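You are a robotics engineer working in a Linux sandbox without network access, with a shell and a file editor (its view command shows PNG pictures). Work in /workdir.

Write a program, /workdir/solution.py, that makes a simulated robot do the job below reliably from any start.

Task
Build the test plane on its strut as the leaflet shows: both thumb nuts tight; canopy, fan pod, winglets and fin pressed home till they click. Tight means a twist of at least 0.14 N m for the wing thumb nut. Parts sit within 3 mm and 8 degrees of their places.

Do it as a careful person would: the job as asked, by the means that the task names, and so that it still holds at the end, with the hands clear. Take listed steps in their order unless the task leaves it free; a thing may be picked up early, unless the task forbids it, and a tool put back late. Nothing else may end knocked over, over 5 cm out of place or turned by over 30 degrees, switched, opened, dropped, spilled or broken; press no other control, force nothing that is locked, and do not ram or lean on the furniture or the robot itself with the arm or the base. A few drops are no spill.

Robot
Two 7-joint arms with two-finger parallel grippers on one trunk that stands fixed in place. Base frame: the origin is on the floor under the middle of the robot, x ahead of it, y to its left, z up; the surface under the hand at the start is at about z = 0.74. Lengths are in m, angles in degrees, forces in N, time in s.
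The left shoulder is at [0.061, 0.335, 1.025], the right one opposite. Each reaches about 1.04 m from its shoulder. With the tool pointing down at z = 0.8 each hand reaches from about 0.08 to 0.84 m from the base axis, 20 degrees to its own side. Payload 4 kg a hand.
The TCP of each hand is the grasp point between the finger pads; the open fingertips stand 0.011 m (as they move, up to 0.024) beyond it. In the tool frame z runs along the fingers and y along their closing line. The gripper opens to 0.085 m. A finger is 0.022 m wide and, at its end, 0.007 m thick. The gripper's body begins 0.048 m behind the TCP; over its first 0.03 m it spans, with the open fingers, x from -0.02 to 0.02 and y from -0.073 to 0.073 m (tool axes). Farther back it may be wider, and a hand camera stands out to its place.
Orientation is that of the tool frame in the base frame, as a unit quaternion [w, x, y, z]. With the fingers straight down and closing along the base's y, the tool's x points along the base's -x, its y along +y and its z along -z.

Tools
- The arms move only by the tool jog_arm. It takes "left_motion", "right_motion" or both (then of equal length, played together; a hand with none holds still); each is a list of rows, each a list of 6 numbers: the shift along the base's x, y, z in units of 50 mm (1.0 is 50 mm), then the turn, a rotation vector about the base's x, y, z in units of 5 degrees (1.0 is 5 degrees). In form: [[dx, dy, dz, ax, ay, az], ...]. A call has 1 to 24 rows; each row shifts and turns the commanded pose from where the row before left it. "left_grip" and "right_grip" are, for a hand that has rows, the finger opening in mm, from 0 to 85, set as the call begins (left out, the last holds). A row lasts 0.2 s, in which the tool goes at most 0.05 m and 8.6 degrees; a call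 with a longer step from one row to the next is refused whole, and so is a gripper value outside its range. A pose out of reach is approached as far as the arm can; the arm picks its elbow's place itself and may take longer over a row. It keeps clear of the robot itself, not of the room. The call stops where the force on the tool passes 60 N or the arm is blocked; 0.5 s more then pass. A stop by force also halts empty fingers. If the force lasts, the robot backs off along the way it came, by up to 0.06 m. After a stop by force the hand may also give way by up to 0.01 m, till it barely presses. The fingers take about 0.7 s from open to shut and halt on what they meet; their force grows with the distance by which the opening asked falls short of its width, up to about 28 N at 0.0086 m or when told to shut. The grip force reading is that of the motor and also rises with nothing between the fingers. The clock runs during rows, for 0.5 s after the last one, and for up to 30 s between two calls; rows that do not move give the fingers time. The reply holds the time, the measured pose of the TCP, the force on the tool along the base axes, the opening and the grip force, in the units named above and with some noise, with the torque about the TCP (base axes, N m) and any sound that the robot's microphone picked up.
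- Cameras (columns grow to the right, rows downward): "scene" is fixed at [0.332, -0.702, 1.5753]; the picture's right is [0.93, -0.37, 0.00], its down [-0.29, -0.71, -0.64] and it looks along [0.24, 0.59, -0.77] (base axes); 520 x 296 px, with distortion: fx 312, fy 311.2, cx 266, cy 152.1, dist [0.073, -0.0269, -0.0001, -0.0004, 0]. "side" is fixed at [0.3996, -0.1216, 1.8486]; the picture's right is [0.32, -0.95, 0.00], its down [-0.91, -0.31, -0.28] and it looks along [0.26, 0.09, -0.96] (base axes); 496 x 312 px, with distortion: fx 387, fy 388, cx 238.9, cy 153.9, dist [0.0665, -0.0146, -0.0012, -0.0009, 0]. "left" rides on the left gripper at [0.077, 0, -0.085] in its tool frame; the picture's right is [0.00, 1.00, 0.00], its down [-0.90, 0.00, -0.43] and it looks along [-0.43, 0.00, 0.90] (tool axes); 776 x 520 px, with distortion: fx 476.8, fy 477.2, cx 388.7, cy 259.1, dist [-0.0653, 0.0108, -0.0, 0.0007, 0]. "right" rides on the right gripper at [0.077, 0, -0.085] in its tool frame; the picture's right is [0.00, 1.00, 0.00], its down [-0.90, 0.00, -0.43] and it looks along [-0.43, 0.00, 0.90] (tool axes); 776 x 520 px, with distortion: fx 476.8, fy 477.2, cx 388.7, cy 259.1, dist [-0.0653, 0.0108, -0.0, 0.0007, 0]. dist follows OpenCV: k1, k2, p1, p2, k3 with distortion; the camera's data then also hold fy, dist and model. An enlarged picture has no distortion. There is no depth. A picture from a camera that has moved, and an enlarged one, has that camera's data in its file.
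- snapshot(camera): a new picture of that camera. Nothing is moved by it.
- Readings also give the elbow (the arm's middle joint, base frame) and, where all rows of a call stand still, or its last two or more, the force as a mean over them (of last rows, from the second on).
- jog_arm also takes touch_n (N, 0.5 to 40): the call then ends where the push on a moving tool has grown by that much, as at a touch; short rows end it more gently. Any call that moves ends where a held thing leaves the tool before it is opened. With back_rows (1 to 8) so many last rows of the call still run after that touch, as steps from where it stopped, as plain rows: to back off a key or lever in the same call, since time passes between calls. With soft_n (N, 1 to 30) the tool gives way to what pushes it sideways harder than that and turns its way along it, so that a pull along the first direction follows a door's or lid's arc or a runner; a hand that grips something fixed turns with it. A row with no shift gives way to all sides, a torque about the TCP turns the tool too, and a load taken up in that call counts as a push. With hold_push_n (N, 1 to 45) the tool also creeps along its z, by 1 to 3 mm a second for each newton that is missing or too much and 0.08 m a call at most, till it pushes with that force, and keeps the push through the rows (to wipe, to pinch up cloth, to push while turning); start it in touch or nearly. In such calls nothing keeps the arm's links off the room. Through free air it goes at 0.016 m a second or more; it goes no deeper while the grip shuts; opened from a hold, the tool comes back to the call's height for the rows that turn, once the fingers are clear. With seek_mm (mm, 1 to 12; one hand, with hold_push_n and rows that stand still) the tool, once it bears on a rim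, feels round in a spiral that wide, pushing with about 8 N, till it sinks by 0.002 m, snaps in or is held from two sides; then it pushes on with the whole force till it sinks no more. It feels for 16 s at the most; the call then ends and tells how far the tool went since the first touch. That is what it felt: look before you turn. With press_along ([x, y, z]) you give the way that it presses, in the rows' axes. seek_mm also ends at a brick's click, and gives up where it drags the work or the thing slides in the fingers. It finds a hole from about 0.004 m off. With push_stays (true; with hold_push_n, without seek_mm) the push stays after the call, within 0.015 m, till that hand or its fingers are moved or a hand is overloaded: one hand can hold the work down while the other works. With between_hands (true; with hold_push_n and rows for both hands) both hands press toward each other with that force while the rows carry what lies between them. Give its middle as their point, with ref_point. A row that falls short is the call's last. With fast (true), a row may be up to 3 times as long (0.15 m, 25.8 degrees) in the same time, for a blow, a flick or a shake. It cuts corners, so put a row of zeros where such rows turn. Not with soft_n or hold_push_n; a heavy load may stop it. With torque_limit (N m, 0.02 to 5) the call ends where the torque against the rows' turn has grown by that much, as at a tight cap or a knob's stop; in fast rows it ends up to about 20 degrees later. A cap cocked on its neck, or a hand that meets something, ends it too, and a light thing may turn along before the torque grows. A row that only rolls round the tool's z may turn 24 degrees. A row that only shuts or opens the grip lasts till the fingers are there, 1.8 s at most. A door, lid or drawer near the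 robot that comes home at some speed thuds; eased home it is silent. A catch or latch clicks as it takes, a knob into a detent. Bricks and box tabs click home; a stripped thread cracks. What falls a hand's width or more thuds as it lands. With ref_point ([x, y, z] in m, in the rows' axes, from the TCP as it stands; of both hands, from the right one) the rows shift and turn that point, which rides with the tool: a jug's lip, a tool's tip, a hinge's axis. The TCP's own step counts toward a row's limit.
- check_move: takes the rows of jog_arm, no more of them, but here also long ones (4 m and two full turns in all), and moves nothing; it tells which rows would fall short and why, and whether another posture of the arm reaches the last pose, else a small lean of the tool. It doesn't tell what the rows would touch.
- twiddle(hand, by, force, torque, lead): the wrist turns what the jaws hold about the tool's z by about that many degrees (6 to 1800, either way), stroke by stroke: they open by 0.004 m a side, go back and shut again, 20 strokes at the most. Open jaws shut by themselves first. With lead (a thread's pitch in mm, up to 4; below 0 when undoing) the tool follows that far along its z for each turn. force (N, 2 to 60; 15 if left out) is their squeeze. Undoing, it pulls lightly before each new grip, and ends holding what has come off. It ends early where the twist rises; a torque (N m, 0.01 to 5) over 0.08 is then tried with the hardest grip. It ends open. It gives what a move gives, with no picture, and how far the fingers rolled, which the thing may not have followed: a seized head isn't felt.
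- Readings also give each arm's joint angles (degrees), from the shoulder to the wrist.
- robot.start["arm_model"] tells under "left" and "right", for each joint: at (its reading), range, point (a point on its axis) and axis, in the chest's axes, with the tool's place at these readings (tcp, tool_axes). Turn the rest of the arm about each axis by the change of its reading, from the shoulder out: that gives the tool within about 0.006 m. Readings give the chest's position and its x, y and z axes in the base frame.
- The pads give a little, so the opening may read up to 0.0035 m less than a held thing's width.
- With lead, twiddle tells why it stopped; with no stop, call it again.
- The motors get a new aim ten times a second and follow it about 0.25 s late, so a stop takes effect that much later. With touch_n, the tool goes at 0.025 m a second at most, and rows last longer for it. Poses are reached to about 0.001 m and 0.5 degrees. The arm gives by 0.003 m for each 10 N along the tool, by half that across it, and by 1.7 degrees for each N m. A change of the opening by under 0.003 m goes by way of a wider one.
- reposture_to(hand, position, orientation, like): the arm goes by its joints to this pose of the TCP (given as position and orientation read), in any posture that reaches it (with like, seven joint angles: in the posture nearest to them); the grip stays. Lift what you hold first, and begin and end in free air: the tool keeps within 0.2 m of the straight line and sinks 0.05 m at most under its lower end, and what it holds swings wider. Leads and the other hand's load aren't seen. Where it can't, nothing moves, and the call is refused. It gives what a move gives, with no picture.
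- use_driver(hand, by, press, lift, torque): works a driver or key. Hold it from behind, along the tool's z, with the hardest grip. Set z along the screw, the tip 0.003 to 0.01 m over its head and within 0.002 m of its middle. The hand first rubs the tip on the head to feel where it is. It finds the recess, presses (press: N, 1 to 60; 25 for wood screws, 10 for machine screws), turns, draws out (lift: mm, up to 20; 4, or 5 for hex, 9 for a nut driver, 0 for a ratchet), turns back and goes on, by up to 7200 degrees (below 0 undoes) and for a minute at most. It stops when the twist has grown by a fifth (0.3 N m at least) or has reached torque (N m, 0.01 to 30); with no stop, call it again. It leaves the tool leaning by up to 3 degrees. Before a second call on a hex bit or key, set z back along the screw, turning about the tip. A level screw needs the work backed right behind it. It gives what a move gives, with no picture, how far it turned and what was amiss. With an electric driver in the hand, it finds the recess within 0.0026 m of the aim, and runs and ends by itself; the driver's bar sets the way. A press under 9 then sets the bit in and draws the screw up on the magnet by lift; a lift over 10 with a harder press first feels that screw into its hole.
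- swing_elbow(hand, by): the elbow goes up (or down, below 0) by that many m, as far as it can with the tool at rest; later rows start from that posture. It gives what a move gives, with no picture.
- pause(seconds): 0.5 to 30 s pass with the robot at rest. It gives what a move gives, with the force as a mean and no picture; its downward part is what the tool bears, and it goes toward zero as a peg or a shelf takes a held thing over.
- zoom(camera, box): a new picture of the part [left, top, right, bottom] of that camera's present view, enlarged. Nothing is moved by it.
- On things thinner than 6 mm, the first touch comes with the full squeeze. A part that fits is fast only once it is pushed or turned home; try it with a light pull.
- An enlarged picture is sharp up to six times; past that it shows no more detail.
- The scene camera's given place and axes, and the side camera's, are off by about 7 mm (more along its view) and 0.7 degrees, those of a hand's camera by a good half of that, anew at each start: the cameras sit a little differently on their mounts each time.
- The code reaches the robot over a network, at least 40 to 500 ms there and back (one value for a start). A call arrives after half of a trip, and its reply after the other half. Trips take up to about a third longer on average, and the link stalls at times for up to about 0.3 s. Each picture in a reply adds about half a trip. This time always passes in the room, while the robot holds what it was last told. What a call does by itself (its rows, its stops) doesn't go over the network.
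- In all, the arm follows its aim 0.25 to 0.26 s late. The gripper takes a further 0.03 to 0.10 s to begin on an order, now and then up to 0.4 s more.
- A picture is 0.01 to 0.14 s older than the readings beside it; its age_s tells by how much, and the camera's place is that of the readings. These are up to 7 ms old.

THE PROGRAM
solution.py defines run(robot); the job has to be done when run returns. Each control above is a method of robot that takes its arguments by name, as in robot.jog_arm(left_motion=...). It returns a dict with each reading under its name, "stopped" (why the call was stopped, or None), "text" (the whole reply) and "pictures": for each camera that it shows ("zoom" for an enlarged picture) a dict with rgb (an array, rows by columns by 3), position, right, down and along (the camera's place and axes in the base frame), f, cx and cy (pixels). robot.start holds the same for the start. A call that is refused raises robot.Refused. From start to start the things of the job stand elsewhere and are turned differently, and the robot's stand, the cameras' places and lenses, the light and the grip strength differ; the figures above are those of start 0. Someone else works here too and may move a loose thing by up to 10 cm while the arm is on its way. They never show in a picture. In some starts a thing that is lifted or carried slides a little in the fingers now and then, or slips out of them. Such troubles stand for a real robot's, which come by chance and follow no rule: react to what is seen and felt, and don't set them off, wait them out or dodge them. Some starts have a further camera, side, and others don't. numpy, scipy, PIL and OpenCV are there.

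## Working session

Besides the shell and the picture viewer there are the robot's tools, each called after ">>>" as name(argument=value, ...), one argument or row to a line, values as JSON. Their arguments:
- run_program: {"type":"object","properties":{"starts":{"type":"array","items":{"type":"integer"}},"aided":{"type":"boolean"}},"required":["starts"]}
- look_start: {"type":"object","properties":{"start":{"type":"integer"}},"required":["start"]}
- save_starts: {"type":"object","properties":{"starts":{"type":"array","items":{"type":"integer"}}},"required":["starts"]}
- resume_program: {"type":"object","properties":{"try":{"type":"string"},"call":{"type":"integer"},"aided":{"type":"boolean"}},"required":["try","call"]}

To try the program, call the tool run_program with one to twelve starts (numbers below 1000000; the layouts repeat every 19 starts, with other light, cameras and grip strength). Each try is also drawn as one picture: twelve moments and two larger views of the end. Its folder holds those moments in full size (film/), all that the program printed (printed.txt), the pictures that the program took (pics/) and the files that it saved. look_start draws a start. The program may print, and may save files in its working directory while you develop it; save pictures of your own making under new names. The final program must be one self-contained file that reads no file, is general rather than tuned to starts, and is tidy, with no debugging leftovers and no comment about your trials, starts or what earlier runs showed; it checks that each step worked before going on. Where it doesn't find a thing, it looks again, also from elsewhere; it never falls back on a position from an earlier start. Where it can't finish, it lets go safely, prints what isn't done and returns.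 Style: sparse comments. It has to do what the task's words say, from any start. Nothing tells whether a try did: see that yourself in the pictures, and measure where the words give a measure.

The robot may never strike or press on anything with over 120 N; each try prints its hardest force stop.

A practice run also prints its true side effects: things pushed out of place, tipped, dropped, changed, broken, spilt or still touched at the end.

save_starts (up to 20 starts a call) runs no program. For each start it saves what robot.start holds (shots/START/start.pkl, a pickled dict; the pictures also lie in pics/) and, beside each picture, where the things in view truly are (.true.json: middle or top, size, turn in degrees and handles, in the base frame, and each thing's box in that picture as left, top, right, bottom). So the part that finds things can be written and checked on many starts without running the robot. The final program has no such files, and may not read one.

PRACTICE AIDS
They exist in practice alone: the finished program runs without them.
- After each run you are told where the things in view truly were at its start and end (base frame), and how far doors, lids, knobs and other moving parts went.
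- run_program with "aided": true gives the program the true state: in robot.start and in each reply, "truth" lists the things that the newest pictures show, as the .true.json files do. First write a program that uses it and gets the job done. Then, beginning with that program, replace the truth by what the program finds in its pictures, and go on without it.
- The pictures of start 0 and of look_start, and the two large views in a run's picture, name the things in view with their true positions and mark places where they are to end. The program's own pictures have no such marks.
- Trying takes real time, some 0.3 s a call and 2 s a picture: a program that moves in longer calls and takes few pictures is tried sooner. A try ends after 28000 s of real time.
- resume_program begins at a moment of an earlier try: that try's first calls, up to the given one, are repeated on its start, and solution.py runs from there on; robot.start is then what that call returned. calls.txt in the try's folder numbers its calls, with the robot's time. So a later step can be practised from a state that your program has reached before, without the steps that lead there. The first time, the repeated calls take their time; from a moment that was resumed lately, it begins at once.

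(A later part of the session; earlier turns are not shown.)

```bash
cd /workdir && cat src/e_scene.py
```

```text
# ------------------------------------------------------------------- scene

ON_TABLE = np.array([5e-3, 5e-3, 2e-4, 1e-5, 1e-5, 0.15])
IN_RACK = np.array([1e-3, 1e-3, 2e-4, 0.01, 0.01, 0.01])
ANY_WAY = np.array([5e-3, 5e-3, 8e-3, 0.2, 0.2, 0.1])
FALLEN = np.repeat([5e-3, 0.2], 3)
PROPPED = {"wing", "tailplane"}
ROUND, PLATES = {"thumb nut", "aerial"}, {"winglet", "fin"}
TWO_ENDED = {"servo", "canopy", "wing", "tailplane", "fan pod"}
RACK_SLOTS = [(kind, pose([0, y * MM, z * MM]))
              for kind, y, z in (("fin", 0, 4.8), ("winglet", -44.5, 11), ("winglet", -88, 11), ("aerial", -130, 8))]
RACK_DEPTH, KIT_RADIUS = 14 * MM, 0.62


class Part:
    """`T` is None while it is lost or in a hand; `views` show it where it is; `depth` is how far it is in a slot."""

    def __init__(self, kind):
        self.kind, self.shape = kind, SHAPES[kind]
        self.mounted, self.fell, self.hold, self.doubts = False, False, None, 0
        self.lose(None)

    @property
    def centre(self):
        return apply(self.T, self.shape.middle)

    @property
    def stances(self):
        if self.kind in ROUND:
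            return {round(up[2], 1): np.r_[norm(up[:2]), 0, up[2]] for up in self.shape.stances}.values()
        return self.shape.stances

    def lose(self, near):
        self.T, self.views, self.last_seen, self.depth = None, [], near, 0.0
        self.studied = self.sought = False


@functools.cache
def twins(kind):
    """The turns about its length after which a part has the same outline."""
    step = {"nose weight": 90, "battery": 180, "receiver": 180, "tailplane": 180}.get(kind, 360)
    return [turned(pose(), turn(EX, a), SHAPES[kind].middle) for a in range(0, 360, step)]


def turning(kind, A, B):
    return angle(A[:3, 2], B[:3, 2]) if kind in ROUND else apart(A, B)[1]


def shown_share(view, shape, T, others):
    points = apply(T, shape.skin[::len(shape.skin) // 40 + 1])
    return 1 - view.hidden(points, others).mean()


def best_views(views, shape, T, others, most=4):
    merits = [shown_share(v, shape, T, others) ** 2 * np.sqrt(v.f[0] / norm(T[:3, 3] - v.T[:3, 3])) for v in views]
    return [views[i] for i in np.argsort(merits)[::-1][:most] if merits[i] > 2]


def sweep(view, free, shape, colours, point):
    """The upright pose that agrees best with a patch of colour, after its score."""
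    guesses = [onto_blob(view, free, shape, shape.resting(EZ, yaw, point), colours, point)
               for yaw in np.arange(0, 360, 6 if shape.radius > 0.1 else 15)]
    return max(((likeness([(view, free)], shape, T)[0], T) for T in guesses), key=lambda guess: guess[0])


def attitudes(step):
    """Turns that cover all ways of lying."""
    tilts = np.arange(0, 181, 30)
    return [turn(EZ, yaw) @ turn(EX, tilt) @ turn(EZ, spin) for tilt in tilts for yaw in range(0, 360, step)
            for spin in np.linspace(0, 360, [1, 8, 12, 12, 12, 8, 1][tilt // 30], endpoint=False)]


def find_fuselage(views):
    sights = [(view, view.uncovered([])) for view in views]
    level = TABLE_Z + DECK_HEIGHT
    guesses = [pose(point - turn(EZ, yaw) @ [0.093, 0, 0], turn(EZ, yaw)) for view, free in sights
               for area, point in blobs(view, free, ["wood"], level, False) if 2e-3 < area < 5e-3 for yaw in range(0, 360, 6)]
    scores = [likeness(sights, FUSELAGE, T, False)[0] for T in guesses]
    return guesses[np.argmax(scores)] if max(scores, default=0) > 0.55 else None


def calibrate(views, T):
    """Fits the fuselage and the mount of the camera that took the views."""
    mount, best = views[0].mount, None
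    for shift in [0 * EX] + [s * 6 * MM * axis for axis in (EX, EY, EZ) for s in (1, -1)]:
        mount[:] = pose(shift)
        fit = fit_edges(views, FUSELAGE, T, [5e-3, 5e-3, 3e-4, 1e-5, 1e-5, 0.02],
                        [16, 13, 10, 8, 6, 5, 4, 3, 2, 1.5, 1, 1], mount_slack=np.repeat([4e-3, 8e-3], 3))
        if best is None or fit.score > best[0].score:
            best = fit, mount.copy()
        if fit.score > 0.53:
            break
    mount[:] = best[1]
    return best[0]


class Floor:
    """Where bare mat was seen, and how high the unknown things beside it may be."""
    CELL, CORNER, SIZE = 4 * MM, np.array([0.1, -1.1]), (290, 600)

    def __init__(self, views, known):
        cells = np.moveaxis(np.indices(self.SIZE), 0, -1) * self.CELL + self.CORNER
        self.points = np.dstack([cells, np.full(self.SIZE, TABLE_Z)])
        self.bare, taken = np.zeros((2,) + self.SIZE, bool)
        for view in views:
            pixels = view.project(self.points)
            seen = view.inside(pixels) & (norm(self.points - view.T[:3, 3]) < 0.9)
            x, y = pixels[seen].round().astype(int).T
            mat = view.colours == CODE["mat"]
            light = view.tones(0.7)[..., 0]
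            sure = mat & (light > np.median(light[mat]) - 0.35) if mat.any() else mat
            self.bare[seen] |= cv2.erode(sure.astype(np.uint8), np.ones((3, 3)))[y, x] > 0
            taken[seen] |= (view.uncovered(known) & ~mat)[y, x]
        taken = cv2.morphologyEx((taken & ~self.bare).astype(np.uint8), cv2.MORPH_OPEN, np.ones((2, 2))) > 0
        self.raise_over(taken)

    def raise_over(self, taken):
        # A thing may rise away from the robot as steeply as the leaflet does; past the mat's ends there may be a wall.
        depth = np.cumsum(taken, 0)
        depth -= np.maximum.accumulate(depth * self.bare, 0)
        height = taken * (16 * MM + 1.45 * self.CELL * np.maximum(depth - 4, 0)) * (np.cumsum(self.bare, 0) > 0)
        height[:, self.bare.sum(0) < 10] = 1
        self.top = TABLE_Z + cv2.dilate(height, np.ones((3, 3)))

    def cell(self, points):
        index = np.clip(np.round((points[..., :2] - self.CORNER) / self.CELL), 0, np.array(self.SIZE) - 1).astype(int)
        return index[..., 0], index[..., 1]

    def on_mat(self, point):
        i, j = self.cell(point)
        return self.bare[i - 8:i + 9, j - 8:j + 9].any()

    def gap_under(self, points):
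        return (points[:, 2] - self.top[self.cell(points)]).min()

    def room(self, things):
        """For each cell, the distance to the nearest that is not bare mat."""
        bare = (self.bare & (self.top <= TABLE_Z)).astype(np.uint8)
        for shape, T in things:
            for solid in shape.solids:
                cv2.fillConvexPoly(bare, cv2.convexHull(np.c_[self.cell(apply(T, solid.corners))[::-1]].astype(np.int32)), 0)
        return cv2.distanceTransform(bare, cv2.DIST_L2, 5) * self.CELL


class Scene:
    """What is known of the fuselage, the rack, the parts and the mat around them."""

    def __init__(self, plane, places):
        self.plane, self.rack, self.places, self.filled = plane, None, places, {}
        kinds = ["wing", "tailplane", "canopy", "battery", "fan pod", "servo", "servo", "receiver", "nose weight",
                 "thumb nut", "thumb nut"] + [kind for kind, _ in RACK_SLOTS]
        self.parts = [Part(kind) for kind in kinds]
        self.traces, self.floor = [], None

    def things(self, but=()):
        fixed = [(FUSELAGE, self.plane)] + [(RACK, self.rack)] * (self.rack is not None)
        return fixed + [(p.shape, p.T) for p in self.parts if p.T is not None and p not in but]

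    def base(self, place):
        """The shape and pose of the thing that carries the place."""
        if place.base is None:
            return FUSELAGE, self.plane
        part = self.filled.get(place.base)
        return SHAPES[place.base.kind], self.seat(place.base) if part is None else part.T

    def seat(self, place):
        return self.base(place)[1] @ place.T

    def planned(self, before=None):
        """The parts still to be mounted, in their places."""
        places = itertools.takewhile(lambda place: place is not before, self.places)
        return [(SHAPES[place.kind], self.seat(place)) for place in places if place not in self.filled]

    def settle(self, part, T, views, depth=0.0):
        part.T, part.views, part.depth = T, list(views), depth
        self.traces.append((part.shape, T))

    def fill(self, place, part):
        part.mounted, self.filled[place] = True, part

    def catches(self):
        return sum(place.clicks for place in self.filled)

    def empty(self, place):
        if place in self.filled:
            self.filled.pop(place).mounted = False

    def find_rack(self, views):
        others = self.things()
        for view in views:
            free = view.uncovered(others)
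            for area, point in blobs(view, free, ["dark", "red", "navy"], TABLE_Z + 17 * MM):
                if not 0.0095 < area < 0.02 or norm(point - self.plane[:3, 3]) > KIT_RADIUS:
                    continue
                score, T = sweep(view, free, RACK, ["dark"], point)
                if score < 0.5:
                    continue
                seen = best_views(views, RACK, T, others)
                T = fit_edges(seen, RACK, T, ON_TABLE, [10, 6, 4], others).T
                fits = [fit_edges(seen, RACK, start @ pose(EY * along * MM), ON_TABLE, [5, 3, 2, 1.5], others)
                        for start in (T, turned(T, turn(EZ, 180), apply(T, RACK.middle))) for along in range(-24, 25, 8)]
                sights = [(v, v.uncovered(others)) for v in seen]
                fit = max(fits, key=lambda fit: 2 * fit.score + sum(
                    likeness(sights, SHAPES[kind], fit.T @ slot, False)[0] for kind, slot in RACK_SLOTS if kind != "aerial"))
                if fit.score > 0.35:
                    self.rack = fit.T
                    return

    def find_racked(self, part, views):
        """Looks for the part in the slots of its kind that no other part fills."""
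        others = self.things([part])
        for T in [self.rack @ slot for kind, slot in RACK_SLOTS if kind == part.kind and self.rack is not None]:
            seen = best_views(views, part.shape, T, others)
            fit = fit_edges(seen, part.shape, T, IN_RACK, [2, 1.5, 1], others)
            alike = likeness([(v, v.uncovered([t for t in others if t[0] is not RACK])) for v in seen], part.shape, T, False)[0]
            vacant = all(norm(P[:3, 3] - T[:3, 3]) > 0.02 for shape, P in others if shape is part.shape)
            if alike > 0.55 and fit.score > 0.32 and vacant:
                return self.settle(part, T, views, RACK_DEPTH)

    def refit(self, part, T, views, reaches):
        others = self.things([part])
        if part.kind in PROPPED and not part.depth:
            fit = fit_edges(views, part.shape, T, ANY_WAY, reaches, others)
            if angle(fit.T[:3, 2], EZ) > 6 or fit.T[2, 3] > TABLE_Z + 5 * MM:
                return fit
            T, reaches = part.shape.landed(fit.T, EZ), reaches[-4:]
        slack = (IN_RACK if part.depth else ON_TABLE) * np.r_[[1] * 5, part.kind not in ROUND or T[2, 2] ** 2 < 0.9]
        return fit_edges(views, part.shape, T, slack, reaches, others)

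    def either_end(self, part, T, views, reaches):
        """The fits from the pose and from its half turn, the better first."""
        fit = self.refit(part, T, views, reaches)
        if part.kind not in TWO_ENDED or abs(fit.T[2, 2]) < 0.7:
            return fit, fit
        other = self.refit(part, turned(fit.T, turn(fit.T[:3, 2], 180), apply(fit.T, part.shape.middle)), views, reaches)
        return (fit, other) if fit.score >= other.score else (other, fit)

    def check(self, part, view):
        """Refines the part's pose from a close view; tells whether it is still there."""
        others = self.things([part])
        if shown_share(view, part.shape, part.T, others) < 0.3:
            return True
        earlier = best_views(part.views, part.shape, part.T, others, 2) if part.kind in PROPPED else []
        fit = self.refit(part, part.T, [view] + earlier, [3, 2, 1.5, 1, 0.7])
        free = view.uncovered([thing for thing in others if not (part.depth and thing[0] in (RACK, FUSELAGE))])
        alike, area = likeness([(view, free)], part.shape, fit.T, not part.depth)
        if area > 60 * MM ** 2 and (alike < 0.5 or fit.score < (0.35 if part.kind in PROPPED else 0.55) * 0.8 ** part.doubts):
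            part.doubts += 1
            return False
        self.settle(part, fit.T, part.views + [view], part.depth)
        return True

    def aligned(self, place, view, others, but=()):
        """The pose of the place's base as this view shows it."""
        shape, T = self.base(place)
        mounted = [(p.shape, p.T) for p in self.parts if p.mounted and p not in but and p.shape is not shape]
        if place.base is None:
            return fit_edges([view], joined([(shape, T)] + mounted, T), T, [1e-3, 1e-3, 1e-4, 1e-5, 1e-5, 1e-3],
                             [2, 1.5, 1, 0.7], others).T
        return fit_edges([view], shape, T, [1e-3, 1e-3, 2e-4, 1e-5, 1e-5, 4e-3], [2.5, 1.5, 1, 0.7], others + mounted).T

    def in_place(self, part, place, view):
        """The part's pose in or just over its place, measured against the base; None if it is not to be seen there."""
        seen = self.aligned(place, view, [(part.shape, part.T)], [part]) @ inv(self.base(place)[1])
        others = [(shape, seen @ P) for shape, P in self.things([part])]
        slack = [6e-4, 6e-4, 1e-3, 0.02, 0.02, 0.01 * (part.kind not in ROUND)]
        fits = [fit_edges([view], part.shape, shifted(seen @ part.T, lift * MM * EZ), slack, [2, 1.5, 1, 0.7], others)
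                for lift in (0, 3, 6, 9)]
        fit = max(fits, key=lambda fit: fit.score + 0.12 * (fit is fits[0]))
        alike = likeness([(view, view.uncovered([]))], part.shape, fit.T, False)[0]
        return inv(seen) @ fit.T if fit.score > 0.45 and fit.count > 15 and alike > 0.25 else None

    def recognise(self, part, views):
        """Looks for the part, upright on the mat, among the patches of colour that nothing else accounts for."""
        shape, others = part.shape, self.things([part])
        colours = {s.colour for s in shape.solids}
        free = {view: view.uncovered(others) for view in views}
        seeds = [(abs(np.log(area / shape.size)), view, point) for view in views
                 for area, point in blobs(view, free[view], colours, TABLE_Z + 12 * MM)
                 if 0.25 < area / shape.size < 2.5 and norm(point - self.plane[:3, 3]) < KIT_RADIUS]
        best, tried = (0, None), []
        for _, view, point in sorted(seeds, key=lambda seed: seed[0]):
            if sum(norm(point - p) < 0.02 for p in tried) > 1 or best[0] > 1.4:
                continue
            tried.append(point)
            score, T = sweep(view, free[view], shape, colours, point)
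            if score > 0.4:
                seen = best_views(views, shape, T, others)
                reaches = [12, 9, 6, 4, 3, 2, 1.5, 1] if part.kind in PROPPED else [4, 3, 2, 1.5, 1]
                fit = self.either_end(part, T, seen, reaches)[0]
                alike = likeness([(v, free[v]) for v in seen], shape, fit.T)[0]
                if alike > 0.6 and alike + fit.score > best[0]:
                    best = alike + fit.score, fit.T
        if best[0] > 1.0:
            self.settle(part, best[1], views)

    def sights(self, part, views, level):
        """The views with their pixels in which nothing else can hide the part at that level, or be taken for it."""
        kin = set().union(*(group for group in KIN if part.shape.colour in group))
        covers = [(piece, T) for shape, T in self.things([part]) for piece in shape.pieces
                  if piece.colour in kin or apply(T, piece.corners)[:, 2].max() > level]
        return [(view, view.uncovered(covers)) for view in views]

    def rays(self, part, view):
        """The unexplained patches of the part's colour: the rays through them to the table, and their relative sizes."""
        eye, shape = view.T[:3, 3], part.shape
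        return [(eye, point - eye, area / shape.size) for level in (TABLE_Z, np.inf)
                for area, point in blobs(*self.sights(part, [view], level)[0], [shape.colour], TABLE_Z, False)
                if 0.12 < area / shape.size < 5]

    def sightings(self, part, rays, earlier):
        """Points where the rays meet earlier ones, or mat that used to be bare, the likeliest first."""
        shape, found, points = part.shape, [], []
        for (a, u, size_a), (b, v, size_b) in itertools.product(rays, earlier):
            if norm(a - b) > 0.04 and angle(u, v) > 12:
                s, t = np.linalg.lstsq(np.c_[u, -v], b - a, rcond=None)[0]
                point, miss = (a + s * u + b + t * v) / 2, norm(a + s * u - b - t * v) / (0.3 * shape.radius + 2 * MM)
                if miss < 1 and TABLE_Z - 5 * MM < point[2] < 0.89 and self.floor.on_mat(point):
                    found.append((miss + np.abs(np.log([size_a * s * s, size_b * t * t])).sum(), point))
        for eye, way, size in rays:
            point = eye + way * (1 + 8 * MM / way[2])
            if self.floor.bare[self.floor.cell(point)] and size > 0.25:
                found.append((2 + 2 * abs(np.log(size)), point))
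        for _, point in sorted(found, key=lambda pair: pair[0]):
            if all(norm(point - other) > 0.6 * shape.radius for other in points):
                points.append(point)
        return points

    def guesses(self, part, point, views):
        """The poses at the point that agree best with the views, on the table and in any attitude, with their scores."""
        shape, step = part.shape, 10 if part.shape.radius > 0.06 else 20
        centre = np.vstack([piece.skin for piece in shape.pieces if piece.colour == shape.colour]).mean(0)
        sights = self.sights(part, [view.coarse(point, shape.radius / 25) for view in views], point[2])
        lying = [shape.resting(up, yaw, point) for up in part.stances for yaw in range(0, 360, step // 2)]
        lying = [shifted(T, (point - apply(T, centre)) * [1, 1, 0]) for T in lying]
        lying = [T for T in lying if abs(apply(T, centre)[2] - point[2]) < 6 * MM + 0.3 * shape.radius]
        loose = [pose(point - R @ centre, R) for R in attitudes(step)]
        depths = [TABLE_Z - apply(T, shape.corners)[:, 2].min() for T in loose]
        loose = [shifted(T, EZ * max(depth, 0)) for T, depth in zip(loose, depths) if depth < 4 * MM + 0.3 * shape.radius]
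        found = [], []
        for poses, best in zip((lying, loose), found):
            for score, T in sorted(((likeness(sights, shape, T, False)[0], T) for T in poses), key=lambda guess: -guess[0])[:150]:
                if len(best) < 12 and all(turning(part.kind, T, other @ twin) > 25 for _, other in best for twin in twins(part.kind)):
                    best.append((score, T))
        return found

    def identify(self, part, point, views):
        """Settles how the part lies near the point from two close views, if a pose fits them."""
        shape, others, fits = part.shape, self.things([part]), []
        seen = self.sightings(part, *(self.rays(part, view) for view in views))
        point = next((other for other in seen if norm(other - point) < 0.025 + shape.radius / 2), point)
        sights = self.sights(part, [view.coarse(point, shape.radius / 50) for view in views], point[2])
        reaches = [max(shape.radius / MM * share, 2) for share in (0.25, 0.2, 0.14, 0.1, 0.06, 0.03)] + [1.5, 1, 0.7]
        props = np.vstack([apply(T, other.skin) for other, T in others])

        def attempt(T, lying, least=0.45):
            if likeness(sights, shape, T, False)[0] > least:
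                fit = fit_edges(views, shape, T, ON_TABLE if lying else FALLEN, reaches, others)
                sunk = max(TABLE_Z - 1.5 * MM - apply(fit.T, shape.corners)[:, 2].min(), 0)
                propped = part.kind == "fan pod" or shape.distance(apply(inv(fit.T), props)) < 4 * MM
                merit = fit.score + likeness(sights, shape, fit.T, False)[0] - 50 * sunk
                fits.append((merit - (0 if lying else 0.06 if propped else 0.2), fit))

        def best():
            return max(fits, key=lambda rated: rated[0])

        for guesses, lying in zip(self.guesses(part, point, views), (True, False)):
            for _, T in guesses:
                attempt(T, lying, 0.2)
        merit = 0
        while fits and best()[0] > max(merit + 0.04, 0.7):
            merit, fit = best()
            for R in [*Rotation.create_group("O").as_matrix(), *(turn(axis, 20) for axis in np.r_[np.eye(3), -np.eye(3)])]:
                attempt(fit.T @ turned(pose(), R, shape.middle), False)
            T = best()[1].T
            for up in [max(shape.stances, key=lambda up: up @ T[2, :3]), *part.stances]:
                attempt(shape.landed(T, up), True)
        if merit > (1.15 if part.sought else 1.35) and best()[1].score > 0.55:
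            T = max((best()[1].T @ twin for twin in twins(part.kind)), key=lambda T: T[2, 2])
            if part.kind in ROUND:
                T = T @ pose(R=turn(EZ, heading(T[2, :3])))
            self.settle(part, T, views)
```

```bash
cd /workdir && cat src/f_plan.py
```

```text
# ---------------------------------------------------------------- planning

# The closing direction (degrees from the part's x) and its roll, the width, the middle of the grip, and a cost.
Pinch = collections.namedtuple("Pinch", "direction width middle cost roll", defaults=(0, 0))
ALL_ROUND = range(0, 180, 15)
PINCHES = {
    "nose weight": [Pinch(90, 22, (0, 0, 13)), Pinch(0, 14, (0, 0, 13), 0.1)],
    "battery": [Pinch(90, 23, (0, 0, 17)), Pinch(0, 44, (0, 0, 17), 0.2)],
    "receiver": [Pinch(90, 24, (0, 0, 17)), Pinch(0, 14, (0, 0, 17), 0.1)],
    "servo": [Pinch(90, 11.8, (2, 0, 14)), Pinch(0, 32, (0, 0, 18), 1)] + [Pinch(a, 11.8, (5.5, 0, 32), 1.2) for a in (0, 90)],
    "canopy": [Pinch(90, 38, (x, 0, 11), abs(x) / 30) for x in (0, -25, 25)],
    "tailplane": [Pinch(0, 40.4, (0, y, 9), abs(y) / 24) for y in (0, 14, -14, 24, -24)],
    "wing": [Pinch(90, 18, (-2, 0, 20)), Pinch(0, 40.5, (-2.2, 0, 20), 0.4)],
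    "thumb nut": [Pinch(a, 19.7, (0, 0, 12)) for a in ALL_ROUND],
    "winglet": [Pinch(90, 4, (-5, 0, 24)), Pinch(0, 22, (-10.4, 0, 27), 0.7, 23), Pinch(0, 25, (-7, 0, 19), 0.8, 23)],
    "fan pod": [Pinch(90, 30, (-2, 0, 31)), Pinch(0, 41.1, (0.5, 0, 31), 0.3)],
    "aerial": [Pinch(a, 9.8, (0, 0, 21)) for a in ALL_ROUND],
    "fin": [Pinch(90, 4, (-6, 0, 38)), Pinch(0, 29, (-8.7, 0, 45), 0.7, 14.5)],
}
# By how many degrees the closing line may be rolled and turned off a pinch when a part is only shifted.
ASKEW = {"nose weight": (10, 45), "battery": (20, 45), "receiver": (10, 45), "servo": (10, 45), "canopy": (30, 15),
         "tailplane": (30, 15), "wing": (10, 15), "thumb nut": (20, 0), "fan pod": (0, 45)}
# What may point up as a fallen part is set down on its way to standing upright, and once it has come to rest.
SIDES = [(up, up) for up in (EX, -EX, EY, -EY)]
HALFWAY = {"nose weight": SIDES, "battery": SIDES, "receiver": SIDES, "servo": SIDES[2:], "fan pod": SIDES[2:],
           "thumb nut": [(turn(EZ, a) @ EX,) * 2 for a in range(0, 360, 30)],
           "canopy": [(turn(EY, a) @ EZ, EZ) for a in (65, -65)],
           **dict.fromkeys(PLATES, [(EY, EY), (turn(EX, -12) @ EZ, EY)])}
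PAD = np.array([(s * x, 0, z) for s in (1, -1) for x, z in ((7, 9), (9.8, 7.8), (11, 5), (11, -28))]) * MM


class Place:
    """Where a part goes on its base (mm). It enters by `depth`, the pads keep `low` over the part's foot, and it
    is let go `short` of its place. A part that clicks can be pressed at the point `press`."""

    def __init__(self, kind, base, at, depth, low, short=0, spins=(0,), press=None):
        self.kind, self.base, self.T = kind, base, pose(np.array(at) * MM)
        self.depth, self.low, self.short = depth * MM, low * MM, short * MM
        self.spins, self.press, self.clicks = spins, press, press is not None


def leaflet():
    """The places in the order of the leaflet's steps."""
    either, round_ = (0, 180), range(0, 360, 30)
    tailplane = Place("tailplane", None, (TAIL_X, 0, 0), 8, 0.5)
    wing = Place("wing", None, (STUD_X, 0, 0), 22, 10)
    return [Place("nose weight", None, (127.35, 0, -7), 12.3, 12, 2.5, either),
            Place("battery", None, (93.05, 0, -13.7), 19, 17, 4, either),
            Place("receiver", None, (58.8, 0, -13.7), 19, 17, 4, either),
            *[Place("servo", None, (x, 0, -15), 15, 17.5) for x in (-56.35, -92.4)],
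            Place("canopy", None, (93.05, 0, 0), 16, 3, press=(0, 0, 23)),
            tailplane, wing,
            *[Place("thumb nut", None, (STUD_X, y, 9.2), 13, 3.5, 4.9, round_) for y in (STUD_Y, -STUD_Y)],
            *[Place("winglet", wing, (-4.1, y, 4.4), 6.3, 7.5, press=(-12.5, 0, 38.1)) for y in (-141.2, 141.2)],
            Place("fan pod", wing, (-2.1, 0, 12.2), 10.4, 18, press=(-2, 0, 46)),
            Place("aerial", None, (-117.5, 0, -9.6), 9.6, 12, 0, round_),
            Place("fin", tailplane, (0, 0, -7.9), 12.4, 22, press=(-12, 0, 68.5))]


class Grasp:
    """A pose of the tool in a part's frame. A grasp that is not `square` to the part only serves to shift it."""

    def __init__(self, T, width, cost, square=True):
        self.T, self.width, self.cost, self.square = T, width, cost, square

    def fitted(self, shape):
        """The grasp centred on what lies between the pads, if they would hold that."""
        points = apply(inv(self.T), shape.skin) / MM - [0, 0, tip_beyond(self.width)]
        held, beside = (points[within(points, [-9 - m, -42, -35], [9 + m, 42, m - 1.5])] for m in (0, 3))
        if not len(held) or np.ptp(held[:, 1]) < 0.6 * self.width:
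            return None
        if self.square:
            return self
        held, beside = (p[np.abs(p[:, 1]) < self.width / 2 + 12] for p in (held, beside))
        low, high = held[:, 1].min(initial=0), held[:, 1].max(initial=0)
        if not low < -2 < 2 < high or high - low < 0.6 * self.width or np.ptp(beside[:, 1]) > high - low + 2.5:
            return None
        if abs(held[held[:, 1] > high - 0.7, 2].mean() - held[held[:, 1] < low + 0.7, 2].mean()) > 0.7 * (high - low):
            return None
        shift = 0, (low + high) / 2, tip_beyond(self.width) - tip_beyond(high - low)
        return Grasp(self.T @ pose(np.array(shift) * MM), high - low, self.cost, False)


def grasps(part, ups, low=None, askew=((0, 0, 0),)):
    """The part's pinches at all leans. The pads keep off a table under each of `ups`, and over the level `low`."""
    floors = [(up, (part.shape.corners @ up).min() + 0.7 * MM) for up in ups] + [(EZ, low)] * (low is not None)
    leans = np.array([[turn(EY, lean) @ turn(EZ, flip) @ UPRIGHT for flip in (0, 180)] for lean in range(-180, 180, 5)])
    found = []
    for (direction, width, middle, cost, own_roll), (roll, skew, slide) in itertools.product(PINCHES[part.kind], askew):
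        square = not (roll or skew or slide)
        R = turn(EZ, direction - 90 + skew) @ turn(EX, own_roll + roll) @ leans[::2 - square].reshape(-1, 3, 3)
        R = R[np.all([-R[:, :, 2] @ up > np.cos(np.radians(STEEPEST)) for up, _ in floors], 0)]
        if part.kind in ROUND and square:
            R = R[np.all([np.abs(R[:, :, 1] @ up) < 0.1 for up in ups if abs(up[2]) < 0.9] + [np.ones(len(R))], 0)]
        pads = np.vstack([PAD + EY * side * (width / 2 + 11) * MM for side in (1, -1)])
        at = (middle + slide * R[:, :, 0]) * MM
        for up, level in floors * 2:
            way = up - R[:, :, 1] * (R[:, :, 1] @ up)[:, None]
            at += way * (np.maximum(level - at @ up - (up @ R @ pads.T).min(1), 0) / (way @ up))[:, None]
        at += R[:, :, 2] * (9 - tip_beyond(width)) * MM
        cost += abs(roll) / 25 + abs(skew) / 60 + abs(slide) / 15 + 0.5 * (not square)
        body = gripper(round(width + 8)).corners.T
        clear = np.all([at @ up + (up @ R @ body).min(1) > level - 0.7 * MM for up, level in floors[:len(ups)]], 0)
        found += [Grasp(pose(p, r), width, cost, square) for p, r in zip(at[clear], R[clear])]
    return found


def stands(kind, lying):
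    """What may point up as a part is next set down, and after that."""
    best = EY if kind in PLATES else EZ
    ways = [(EZ, EZ)] * (kind in ASKEW) + HALFWAY.get(kind, [])
    return [(up, landed) for up, landed in ways if up is EZ or angle(up, best) < angle(lying, best) - 30]


def steps(poses):
    """Poses along straight lines, closely spaced where the tool is low."""
    found = []
    for A, B in zip(poses, poses[1:]):
        n = int(norm(B[:3, 3] - A[:3, 3]) / (9 * MM if A[2, 3] < poses[0][2, 3] + 0.022 else 18 * MM)) + 1
        found += [shifted(A, (B - A)[:3, 3] * i / n) for i in range(1, n + 1)]
    return found


class Way:
    """Poses of the tool from a part outwards, with the opening of the fingers."""

    def __init__(self, poses, opening, cost):
        self.poses, self.opening, self.cost = poses, opening, cost


class Space:
    """The room that the things leave for a hand and its load."""
    ROOMY = 5 * MM

    def __init__(self, things, floor):
        self.points = np.vstack([apply(T, shape.skin) for shape, T in things])
        self.floor = floor

    def gap(self, poses, shape, least, on_floor=None):
        """The least gap of the shape at poses that differ by shifts; the search ends once it is under `least`."""
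        gap, R = self.ROOMY, poses[0][:3, :3]
        sample = shape.sample @ R.T
        if on_floor is not None and any(self.floor.gap_under(sample + T[:3, 3]) < on_floor for T in poses):
            return -1
        points, shifts = self.points @ R, np.array([T[:3, 3] for T in poses]) @ R
        points = points[within(points, shape.corners.min(0) + shifts.min(0) - gap, shape.corners.max(0) + shifts.max(0) + gap)]
        for solid in shape.solids:
            low, high = solid.corners.min(0), solid.corners.max(0)
            swept = points[within(points, low + shifts.min(0) - gap, high + shifts.max(0) + gap)]
            for shift in shifts if len(swept) else ():
                near = swept[within(swept, low + shift - gap, high + shift + gap)] - shift
                gap = np.min((near @ solid.planes[:, :3].T + solid.planes[:, 3]).max(1), initial=gap)
                if gap < least:
                    return gap
        return gap

    def cramp(self, gap):
        return (1 - gap / self.ROOMY) ** 2

    def open_way(self, hand, T, width, extras=(14, 8)):
        """How open fingers get to and from a pose."""
        back, best = -T[:3, 2], None
        routes = [[0.07 * back]]
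        if back[2] < 0.99:
            aside = unit(back * [1, 1, 0])
            routes += [[0.07 * EZ], [0.07 * aside + 4 * MM * EZ], [0.02 * back, 0.06 * aside + 0.03 * back],
                       [0.01 * back, 0.15 * aside + 0.01 * back]]
        if self.gap([T], gripper(round(width)), 0.2 * MM, 0.2 * MM) < 0.2 * MM:
            return None
        for (i, opening), (j, route) in itertools.product(enumerate(round(width + e) for e in extras), enumerate(routes)):
            cost = 0.3 * i + 0.1 * j
            if best is None or cost < best.cost:
                poses = [T, shifted(T, route[0] * 0.025 / norm(route[0]))] + [shifted(T, shift) for shift in route]
                poses = [T] + [hand.within_reach(P) for P in poses[1 + (len(route) > 1):]]
                gap = self.gap([T, *steps(poses + [hand.overhead(poses[-1])])], gripper(opening), 1 * MM, 0)
                if gap >= 1 * MM and (best is None or cost + self.cramp(gap) < best.cost):
                    best = Way(poses, opening, cost + self.cramp(gap))
        return best

    def laden_way(self, hand, T, grasp, shape, depth=0.0):
        """How a held part gets clear: straight up, or a little up and then aside."""
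        rise = max(depth, 3 * MM) + 4 * MM
        routes = [[(rise + 0.012) * EZ]]
        if not depth:
            sides = sorted((turn(EZ, a) @ EX for a in range(0, 360, 30)), key=lambda side: side @ T[:3, 2])
            routes += [[z * EZ, z * EZ + far * side] for far in (0.04, 0.08) for z in (0.02, 8 * MM) for side in sides]
            routes += [[4 * MM * EZ, 4 * MM * EZ + 0.15 * side] for side in sides[:3]]
        for i, route in enumerate(routes):
            poses = [T] + [shifted(T, shift) for shift in route]
            if min(map(hand.spare, poses)) < 4 * MM:
                continue
            path = steps(poses + [hand.overhead(poses[-1])])
            clear = [P @ inv(grasp.T) for P in path if P[2, 3] > poses[1][2, 3] - (1e-6 if i else 0.012)]
            gap = self.gap(clear, shape, 1.5 * MM, 0 if i else None)
            if gap >= 1.5 * MM:
                gap = min(gap + 2 * MM, self.gap(path, gripper(round(grasp.width)), 1 * MM, 0))
                if gap >= 1 * MM:
                    return Way(poses, grasp.width, 0.4 * (i > 0) + 0.5 * self.cramp(gap))
        return None

    def visit(self, hand, grasp, shape, T, depth=0.0, extras=(14, 8)):
        """The ways with open and with laden fingers for a part that stands at T."""
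        empty = self.open_way(hand, T @ grasp.T, grasp.width, extras)
        laden = empty and self.laden_way(hand, T @ grasp.T, grasp, shape, depth)
        return laden and (empty, laden)


class Move:
    """One hand takes a part to `goal`, a place or a spot on the mat. Without a grasp, it drags the part there."""

    def __init__(self, hand, grasp, pick, goal, put, cost, offset=None):
        self.hand, self.grasp, self.pick, self.goal, self.put, self.offset = hand, grasp, pick, goal, put, offset
        self.cost, self.landing = cost + sum(way.cost for way in pick + put), goal


class Planner:
    def __init__(self, scene, hands):
        self.scene, self.hands = scene, hands

    def space(self, part, without=(), extra=()):
        return Space(self.scene.things([part, *without]) + list(extra), self.scene.floor)

    def endings(self, part, place, up):
        """The grasps with which the arms can bring the part to its place, with the turn it then has there."""
        seat = shifted(self.scene.seat(place), place.short * EZ)
        choice, found = [g for g in grasps(part, [up], place.low) if g.cost < 1], []
        for hand, spin in itertools.product(self.hands, place.spins) if choice else ():
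            offset = pose(R=turn(EZ, spin))
            costs = hand.strain(seat @ offset @ np.array([g.T for g in choice]))
            found += [(cost + g.cost, hand, g, offset, seat @ offset) for cost, g in zip(costs, choice) if cost < np.inf]
        return sorted(found, key=lambda ending: ending[0])

    def rated(self, options, T):
        """(cost, hand, grasp, ...) tuples, in order of cost once the strain of taking the part at T is added."""
        found = []
        for hand in self.hands:
            own = [option for option in options if option[1] is hand]
            costs = hand.strain(T @ np.array([option[2].T for option in own])) if own else ()
            found += [(option[0] + cost, *option[1:]) for option, cost in zip(own, costs) if cost < np.inf]
        return sorted(found, key=lambda option: option[0])

    def direct(self, part, T, place, space, endings, limit=np.inf):
        """The best single carry from T to the place, if there is one under the limit."""
        best, picks = None, {}
        for cost, hand, grasp, offset, goal in self.rated(endings, T):
            if cost >= limit:
                break
            if (hand, grasp) not in picks:
                picks[hand, grasp] = grasp.fitted(part.shape) and space.visit(hand, grasp, part.shape, T, part.depth)
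            pick = picks[hand, grasp]
            put = pick and space.visit(hand, grasp, part.shape, goal, place.depth - place.short + 3 * MM, (8,))
            if put:
                move = Move(hand, grasp, pick, goal, put, cost, offset)
                if move.cost < limit:
                    best, limit = move, move.cost - 0.1
        return best

    def picks(self, part, space, up, most=6):
        """The best ways of lifting the part that let it be set down again with `up` upwards."""
        roll, skew = ASKEW.get(part.kind, (0, 0))
        ups, found = [part.T[2, :3]] + [up] * int(angle(part.T[2, :3], up) > 30), []
        ways = sorted(itertools.product(range(-roll, roll + 1, 10), range(-skew, skew + 1, 15), (0, 6, -6)), key=any)
        for askew in ways[:1], ways[1:] * (len(ups) == 1):
            options = [(g.cost + angle(g.T[:3, 2], -up) / 100, hand, g)
                       for g in grasps(part, ups, None, askew) for hand in self.hands]
            for cost, hand, grasp in self.rated(options, part.T):
                if len(found) >= most and cost > min(pick[0] for pick in found):
                    break
                grasp = grasp.fitted(part.shape)
                pick = grasp and space.visit(hand, grasp, part.shape, part.T)
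                if pick:
                    found.append((cost + pick[0].cost + pick[1].cost, hand, grasp, pick))
            if min((pick[0] for pick in found), default=9) < 1:
                break
        return sorted(found, key=lambda pick: pick[0])[:most]

    def spots(self, part, hand, towards):
        """Roomy spots on the mat in easy reach of the hand, those nearest to a point first."""
        floor = self.scene.floor
        room = floor.room(self.scene.things([part]) + self.scene.planned())[::5, ::5].ravel()
        points = floor.points[::5, ::5].reshape(-1, 3)
        need = 0.035 + min(part.shape.radius, 0.05)
        cost = norm(points - towards) + 4 * np.maximum(need + 0.03 - room, 0)
        cost[(room < need - 0.015) | (np.abs(norm(points[:, :2] - hand.shoulder[:2]) - 0.54) > 0.2)] = np.inf
        for _ in range(8):
            if cost.min() < np.inf:
                point = points[cost.argmin()]
                cost[norm(points - point) < 0.05] = np.inf
                yield point

    def placings(self, part, space, hand, grasp, carried, landed, spots, onward=()):
        """Poses at the spots to set the part down in, with their ways; those first that ease the onward grasps."""
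        options = []
        for i, point in enumerate(spots):
            goals = np.array([part.shape.resting(carried, yaw, point) for yaw in range(0, 360, 30)])
            for goal, strain in zip(goals, hand.strain(goals @ grasp.T)):
                if strain < np.inf:
                    options.append((strain + (self.rated(onward, part.shape.landed(goal, landed)) + [(9,)])[0][0] + i / 30, goal))
        for _, goal in sorted(options, key=lambda option: option[0])[:8]:
            put = space.visit(hand, grasp, part.shape, goal, extras=(14,))
            if put:
                yield goal, put

    def relay(self, part, place, without=()):
        """A carry to a spot on the mat from which the part gets to its place, or at least nearer to that."""
        space, later = self.space(part, without), self.space(part, without, self.scene.planned(place))
        shape, lying, fallback = part.shape, part.T[2, :3], None
        spots = {hand: list(self.spots(part, hand, np.r_[0.5, self.scene.seat(place)[1, 3] / 2, TABLE_Z])) for hand in self.hands}
        rest = max(part.stances, key=lambda up: up @ lying)
        for up, landed in stands(part.kind, lying) + [(lying, rest)] * int(angle(lying, EZ) > 30):
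            picks = [] if fallback and up is lying else self.picks(part, space, up)
            endings = picks and self.endings(part, place, landed)
            turns = [(3 + g.cost, hand, g, *stand) for stand in stands(part.kind, landed) if picks and landed is not EZ
                     for g in grasps(part, [landed, stand[0]]) for hand in self.hands]
            for onward, (cost, hand, grasp, pick) in itertools.product(filter(None, (endings[:60], turns)), picks):
                for goal, put in self.placings(part, space, hand, grasp, up if grasp.square else lying, landed, spots[hand], onward):
                    move = Move(hand, grasp, pick, goal, put, cost - pick[0].cost - pick[1].cost)
                    move.landing = shape.landed(goal, landed)
                    if onward is turns:
                        costs = (c for c, h, g, *stand in self.rated(turns, move.landing)[:6] if later.visit(h, g, shape, move.landing)
                                 and any(self.placings(part, later, h, g, *stand, spots[h])))
                    else:
                        costs = (m.cost for m in [self.direct(part, move.landing, place, later, endings)] if m)
                    for more in costs:
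                        move.cost += more
                        return move
                    if angle(lying, landed) > 30 or norm(goal[:3, 3] - part.T[:3, 3]) > 0.1:
                        fallback = fallback or move
        if fallback:
            fallback.cost += 9
        return fallback

    def drag(self, part):
        """A pull with the fingertips on top of the part, out to where there is more room."""
        space, floor, fingers = self.space(part), self.scene.floor, gripper(0)
        skin = apply(part.T, part.shape.skin)
        top = skin[skin[:, 2] > skin[:, 2].max() - 1.5 * MM]
        spots = [top.mean(0) + 0.5 * (top[(top @ side).argmax()] - top.mean(0)) * far
                 for far, side in ((0, EX), (1, EX), (1, -EX), (1, EY), (1, -EY))]
        touches = []
        for lean, yaw, spin in itertools.product(range(0, 61, 15), range(0, 360, 15), range(0, 360, 45)):
            R = turn(EZ, yaw) @ turn(EY, lean) @ turn(EZ, spin) @ UPRIGHT
            tips = fingers.corners @ R.T
            tip = tips[tips[:, 2] < tips[:, 2].min() + 0.5 * MM].mean(0)
            if (lean or not spin) and norm(tip) < 0.03:
                touches += [(0.5 * (i > 0), pose(spot + 3 * MM * EZ - tip, R)) for i, spot in enumerate(spots)]
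        room, pulls = floor.room(self.scene.things([part])), []
        for far, yaw in itertools.product((0.04, 0.07, 0.1), range(0, 360, 20)):
            pull = turn(EZ, yaw) @ EX * far
            path = [shifted(part.T, pull * u + 2 * MM * EZ) for u in np.linspace(0.15, 1, 10)]
            if space.gap(path, part.shape, 0, 0) >= 0:
                easy = min(abs(norm((part.centre + pull - hand.shoulder)[:2]) - 0.54) for hand in self.hands)
                gain = 40 * min(room[floor.cell(part.centre + pull)], 0.06) - 10 * pull @ part.T[:3, 2]
                pulls.append((8 * (far + easy) - gain, pull))
        pulls = sorted(pulls, key=lambda rated: rated[0])[:12]
        options = [(cost + touch[0], hand, touch[1]) for hand in self.hands
                   for cost, touch in zip(hand.strain(np.array([T for _, T in touches])), touches) if cost < np.inf]
        moves = []
        for cost, hand, T in sorted(options, key=lambda option: option[0]):
            way = space.open_way(hand, T, 0, (0,))
            for more, pull in pulls if way else ():
                end = shifted(T, pull)
                out = hand.strain(end) < np.inf and space.gap(steps([T, end]), fingers, 1 * MM, 0) >= 1 * MM \
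                    and space.open_way(hand, end, 0, (0,))
                if out:
                    moves.append(Move(hand, None, (way,), shifted(part.T, pull), (out,), cost + more))
                    break
            if len(moves) > 11:
                break
        return min(moves, key=lambda move: move.cost, default=None)

    def next_move(self, part, place, without=()):
        endings = self.endings(part, place, part.T[2, :3])
        move = self.direct(part, part.T, place, self.space(part, without), endings)
        if (move is None or move.cost > 2) and not part.depth:
            relay = self.relay(part, place, without)
            if relay and (move is None or relay.cost + 0.7 < move.cost):
                return relay
        return move

    def place_for(self, part):
        return next(p for p in self.scene.places if p.kind == part.kind and p not in self.scene.filled)

    def loose(self, point, radius):
        """The parts that lie within a radius of a point, the nearest first."""
        gaps = [(norm(apply(p.T, p.shape.sample)[:, :2] - point[:2]).min(), p) for p in self.scene.parts
                if p.T is not None and not p.mounted and not p.depth]
        return [p for gap, p in sorted(gaps, key=lambda pair: pair[0]) if gap < radius]

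    def clearing(self, part, place):
        """A part to be shifted first, with its move: one that the mounted part would shut in."""
        seat = self.scene.seat(place)
        outline = apply(seat, part.shape.sample)
        for other in self.loose(seat[:3, 3], part.shape.radius + 0.09) if part.kind in PROPPED else ():
            if other is not part and norm(outline[:, :2] - other.centre[:2]).min() < 0.09:
                then = self.picks(other, self.space(other, [part], [(part.shape, seat)]), EZ, 1)
                if then and then[0][0] < 0.8:
                    continue
                now = self.picks(other, self.space(other), EZ, 1)
                move = now and (not then or then[0][0] > now[0][0] + 0.4) and self.relay(other, self.place_for(other))
                if move:
                    return other, move
        return None

    def choose(self, place):
        """The part to be moved next for this place, with its move."""
        parts = [p for p in self.scene.parts if p.kind == place.kind and p.T is not None and not p.mounted]
        moves = [(part, move) for part in parts for move in [self.next_move(part, place)] if move]
        if moves:
            part, move = min(moves, key=lambda pair: pair[1].cost)
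            return (move.offset is not None and self.clearing(part, place)) or (part, move)
        for part in parts:
            for other in self.loose(part.centre, part.shape.radius + 0.08):
                if other is not part and self.next_move(part, place, [other]):
                    move = self.relay(other, self.place_for(other))
                    if move:
                        return other, move
        return next(((part, move) for part in parts if not part.depth for move in [self.drag(part)] if move), None)
```

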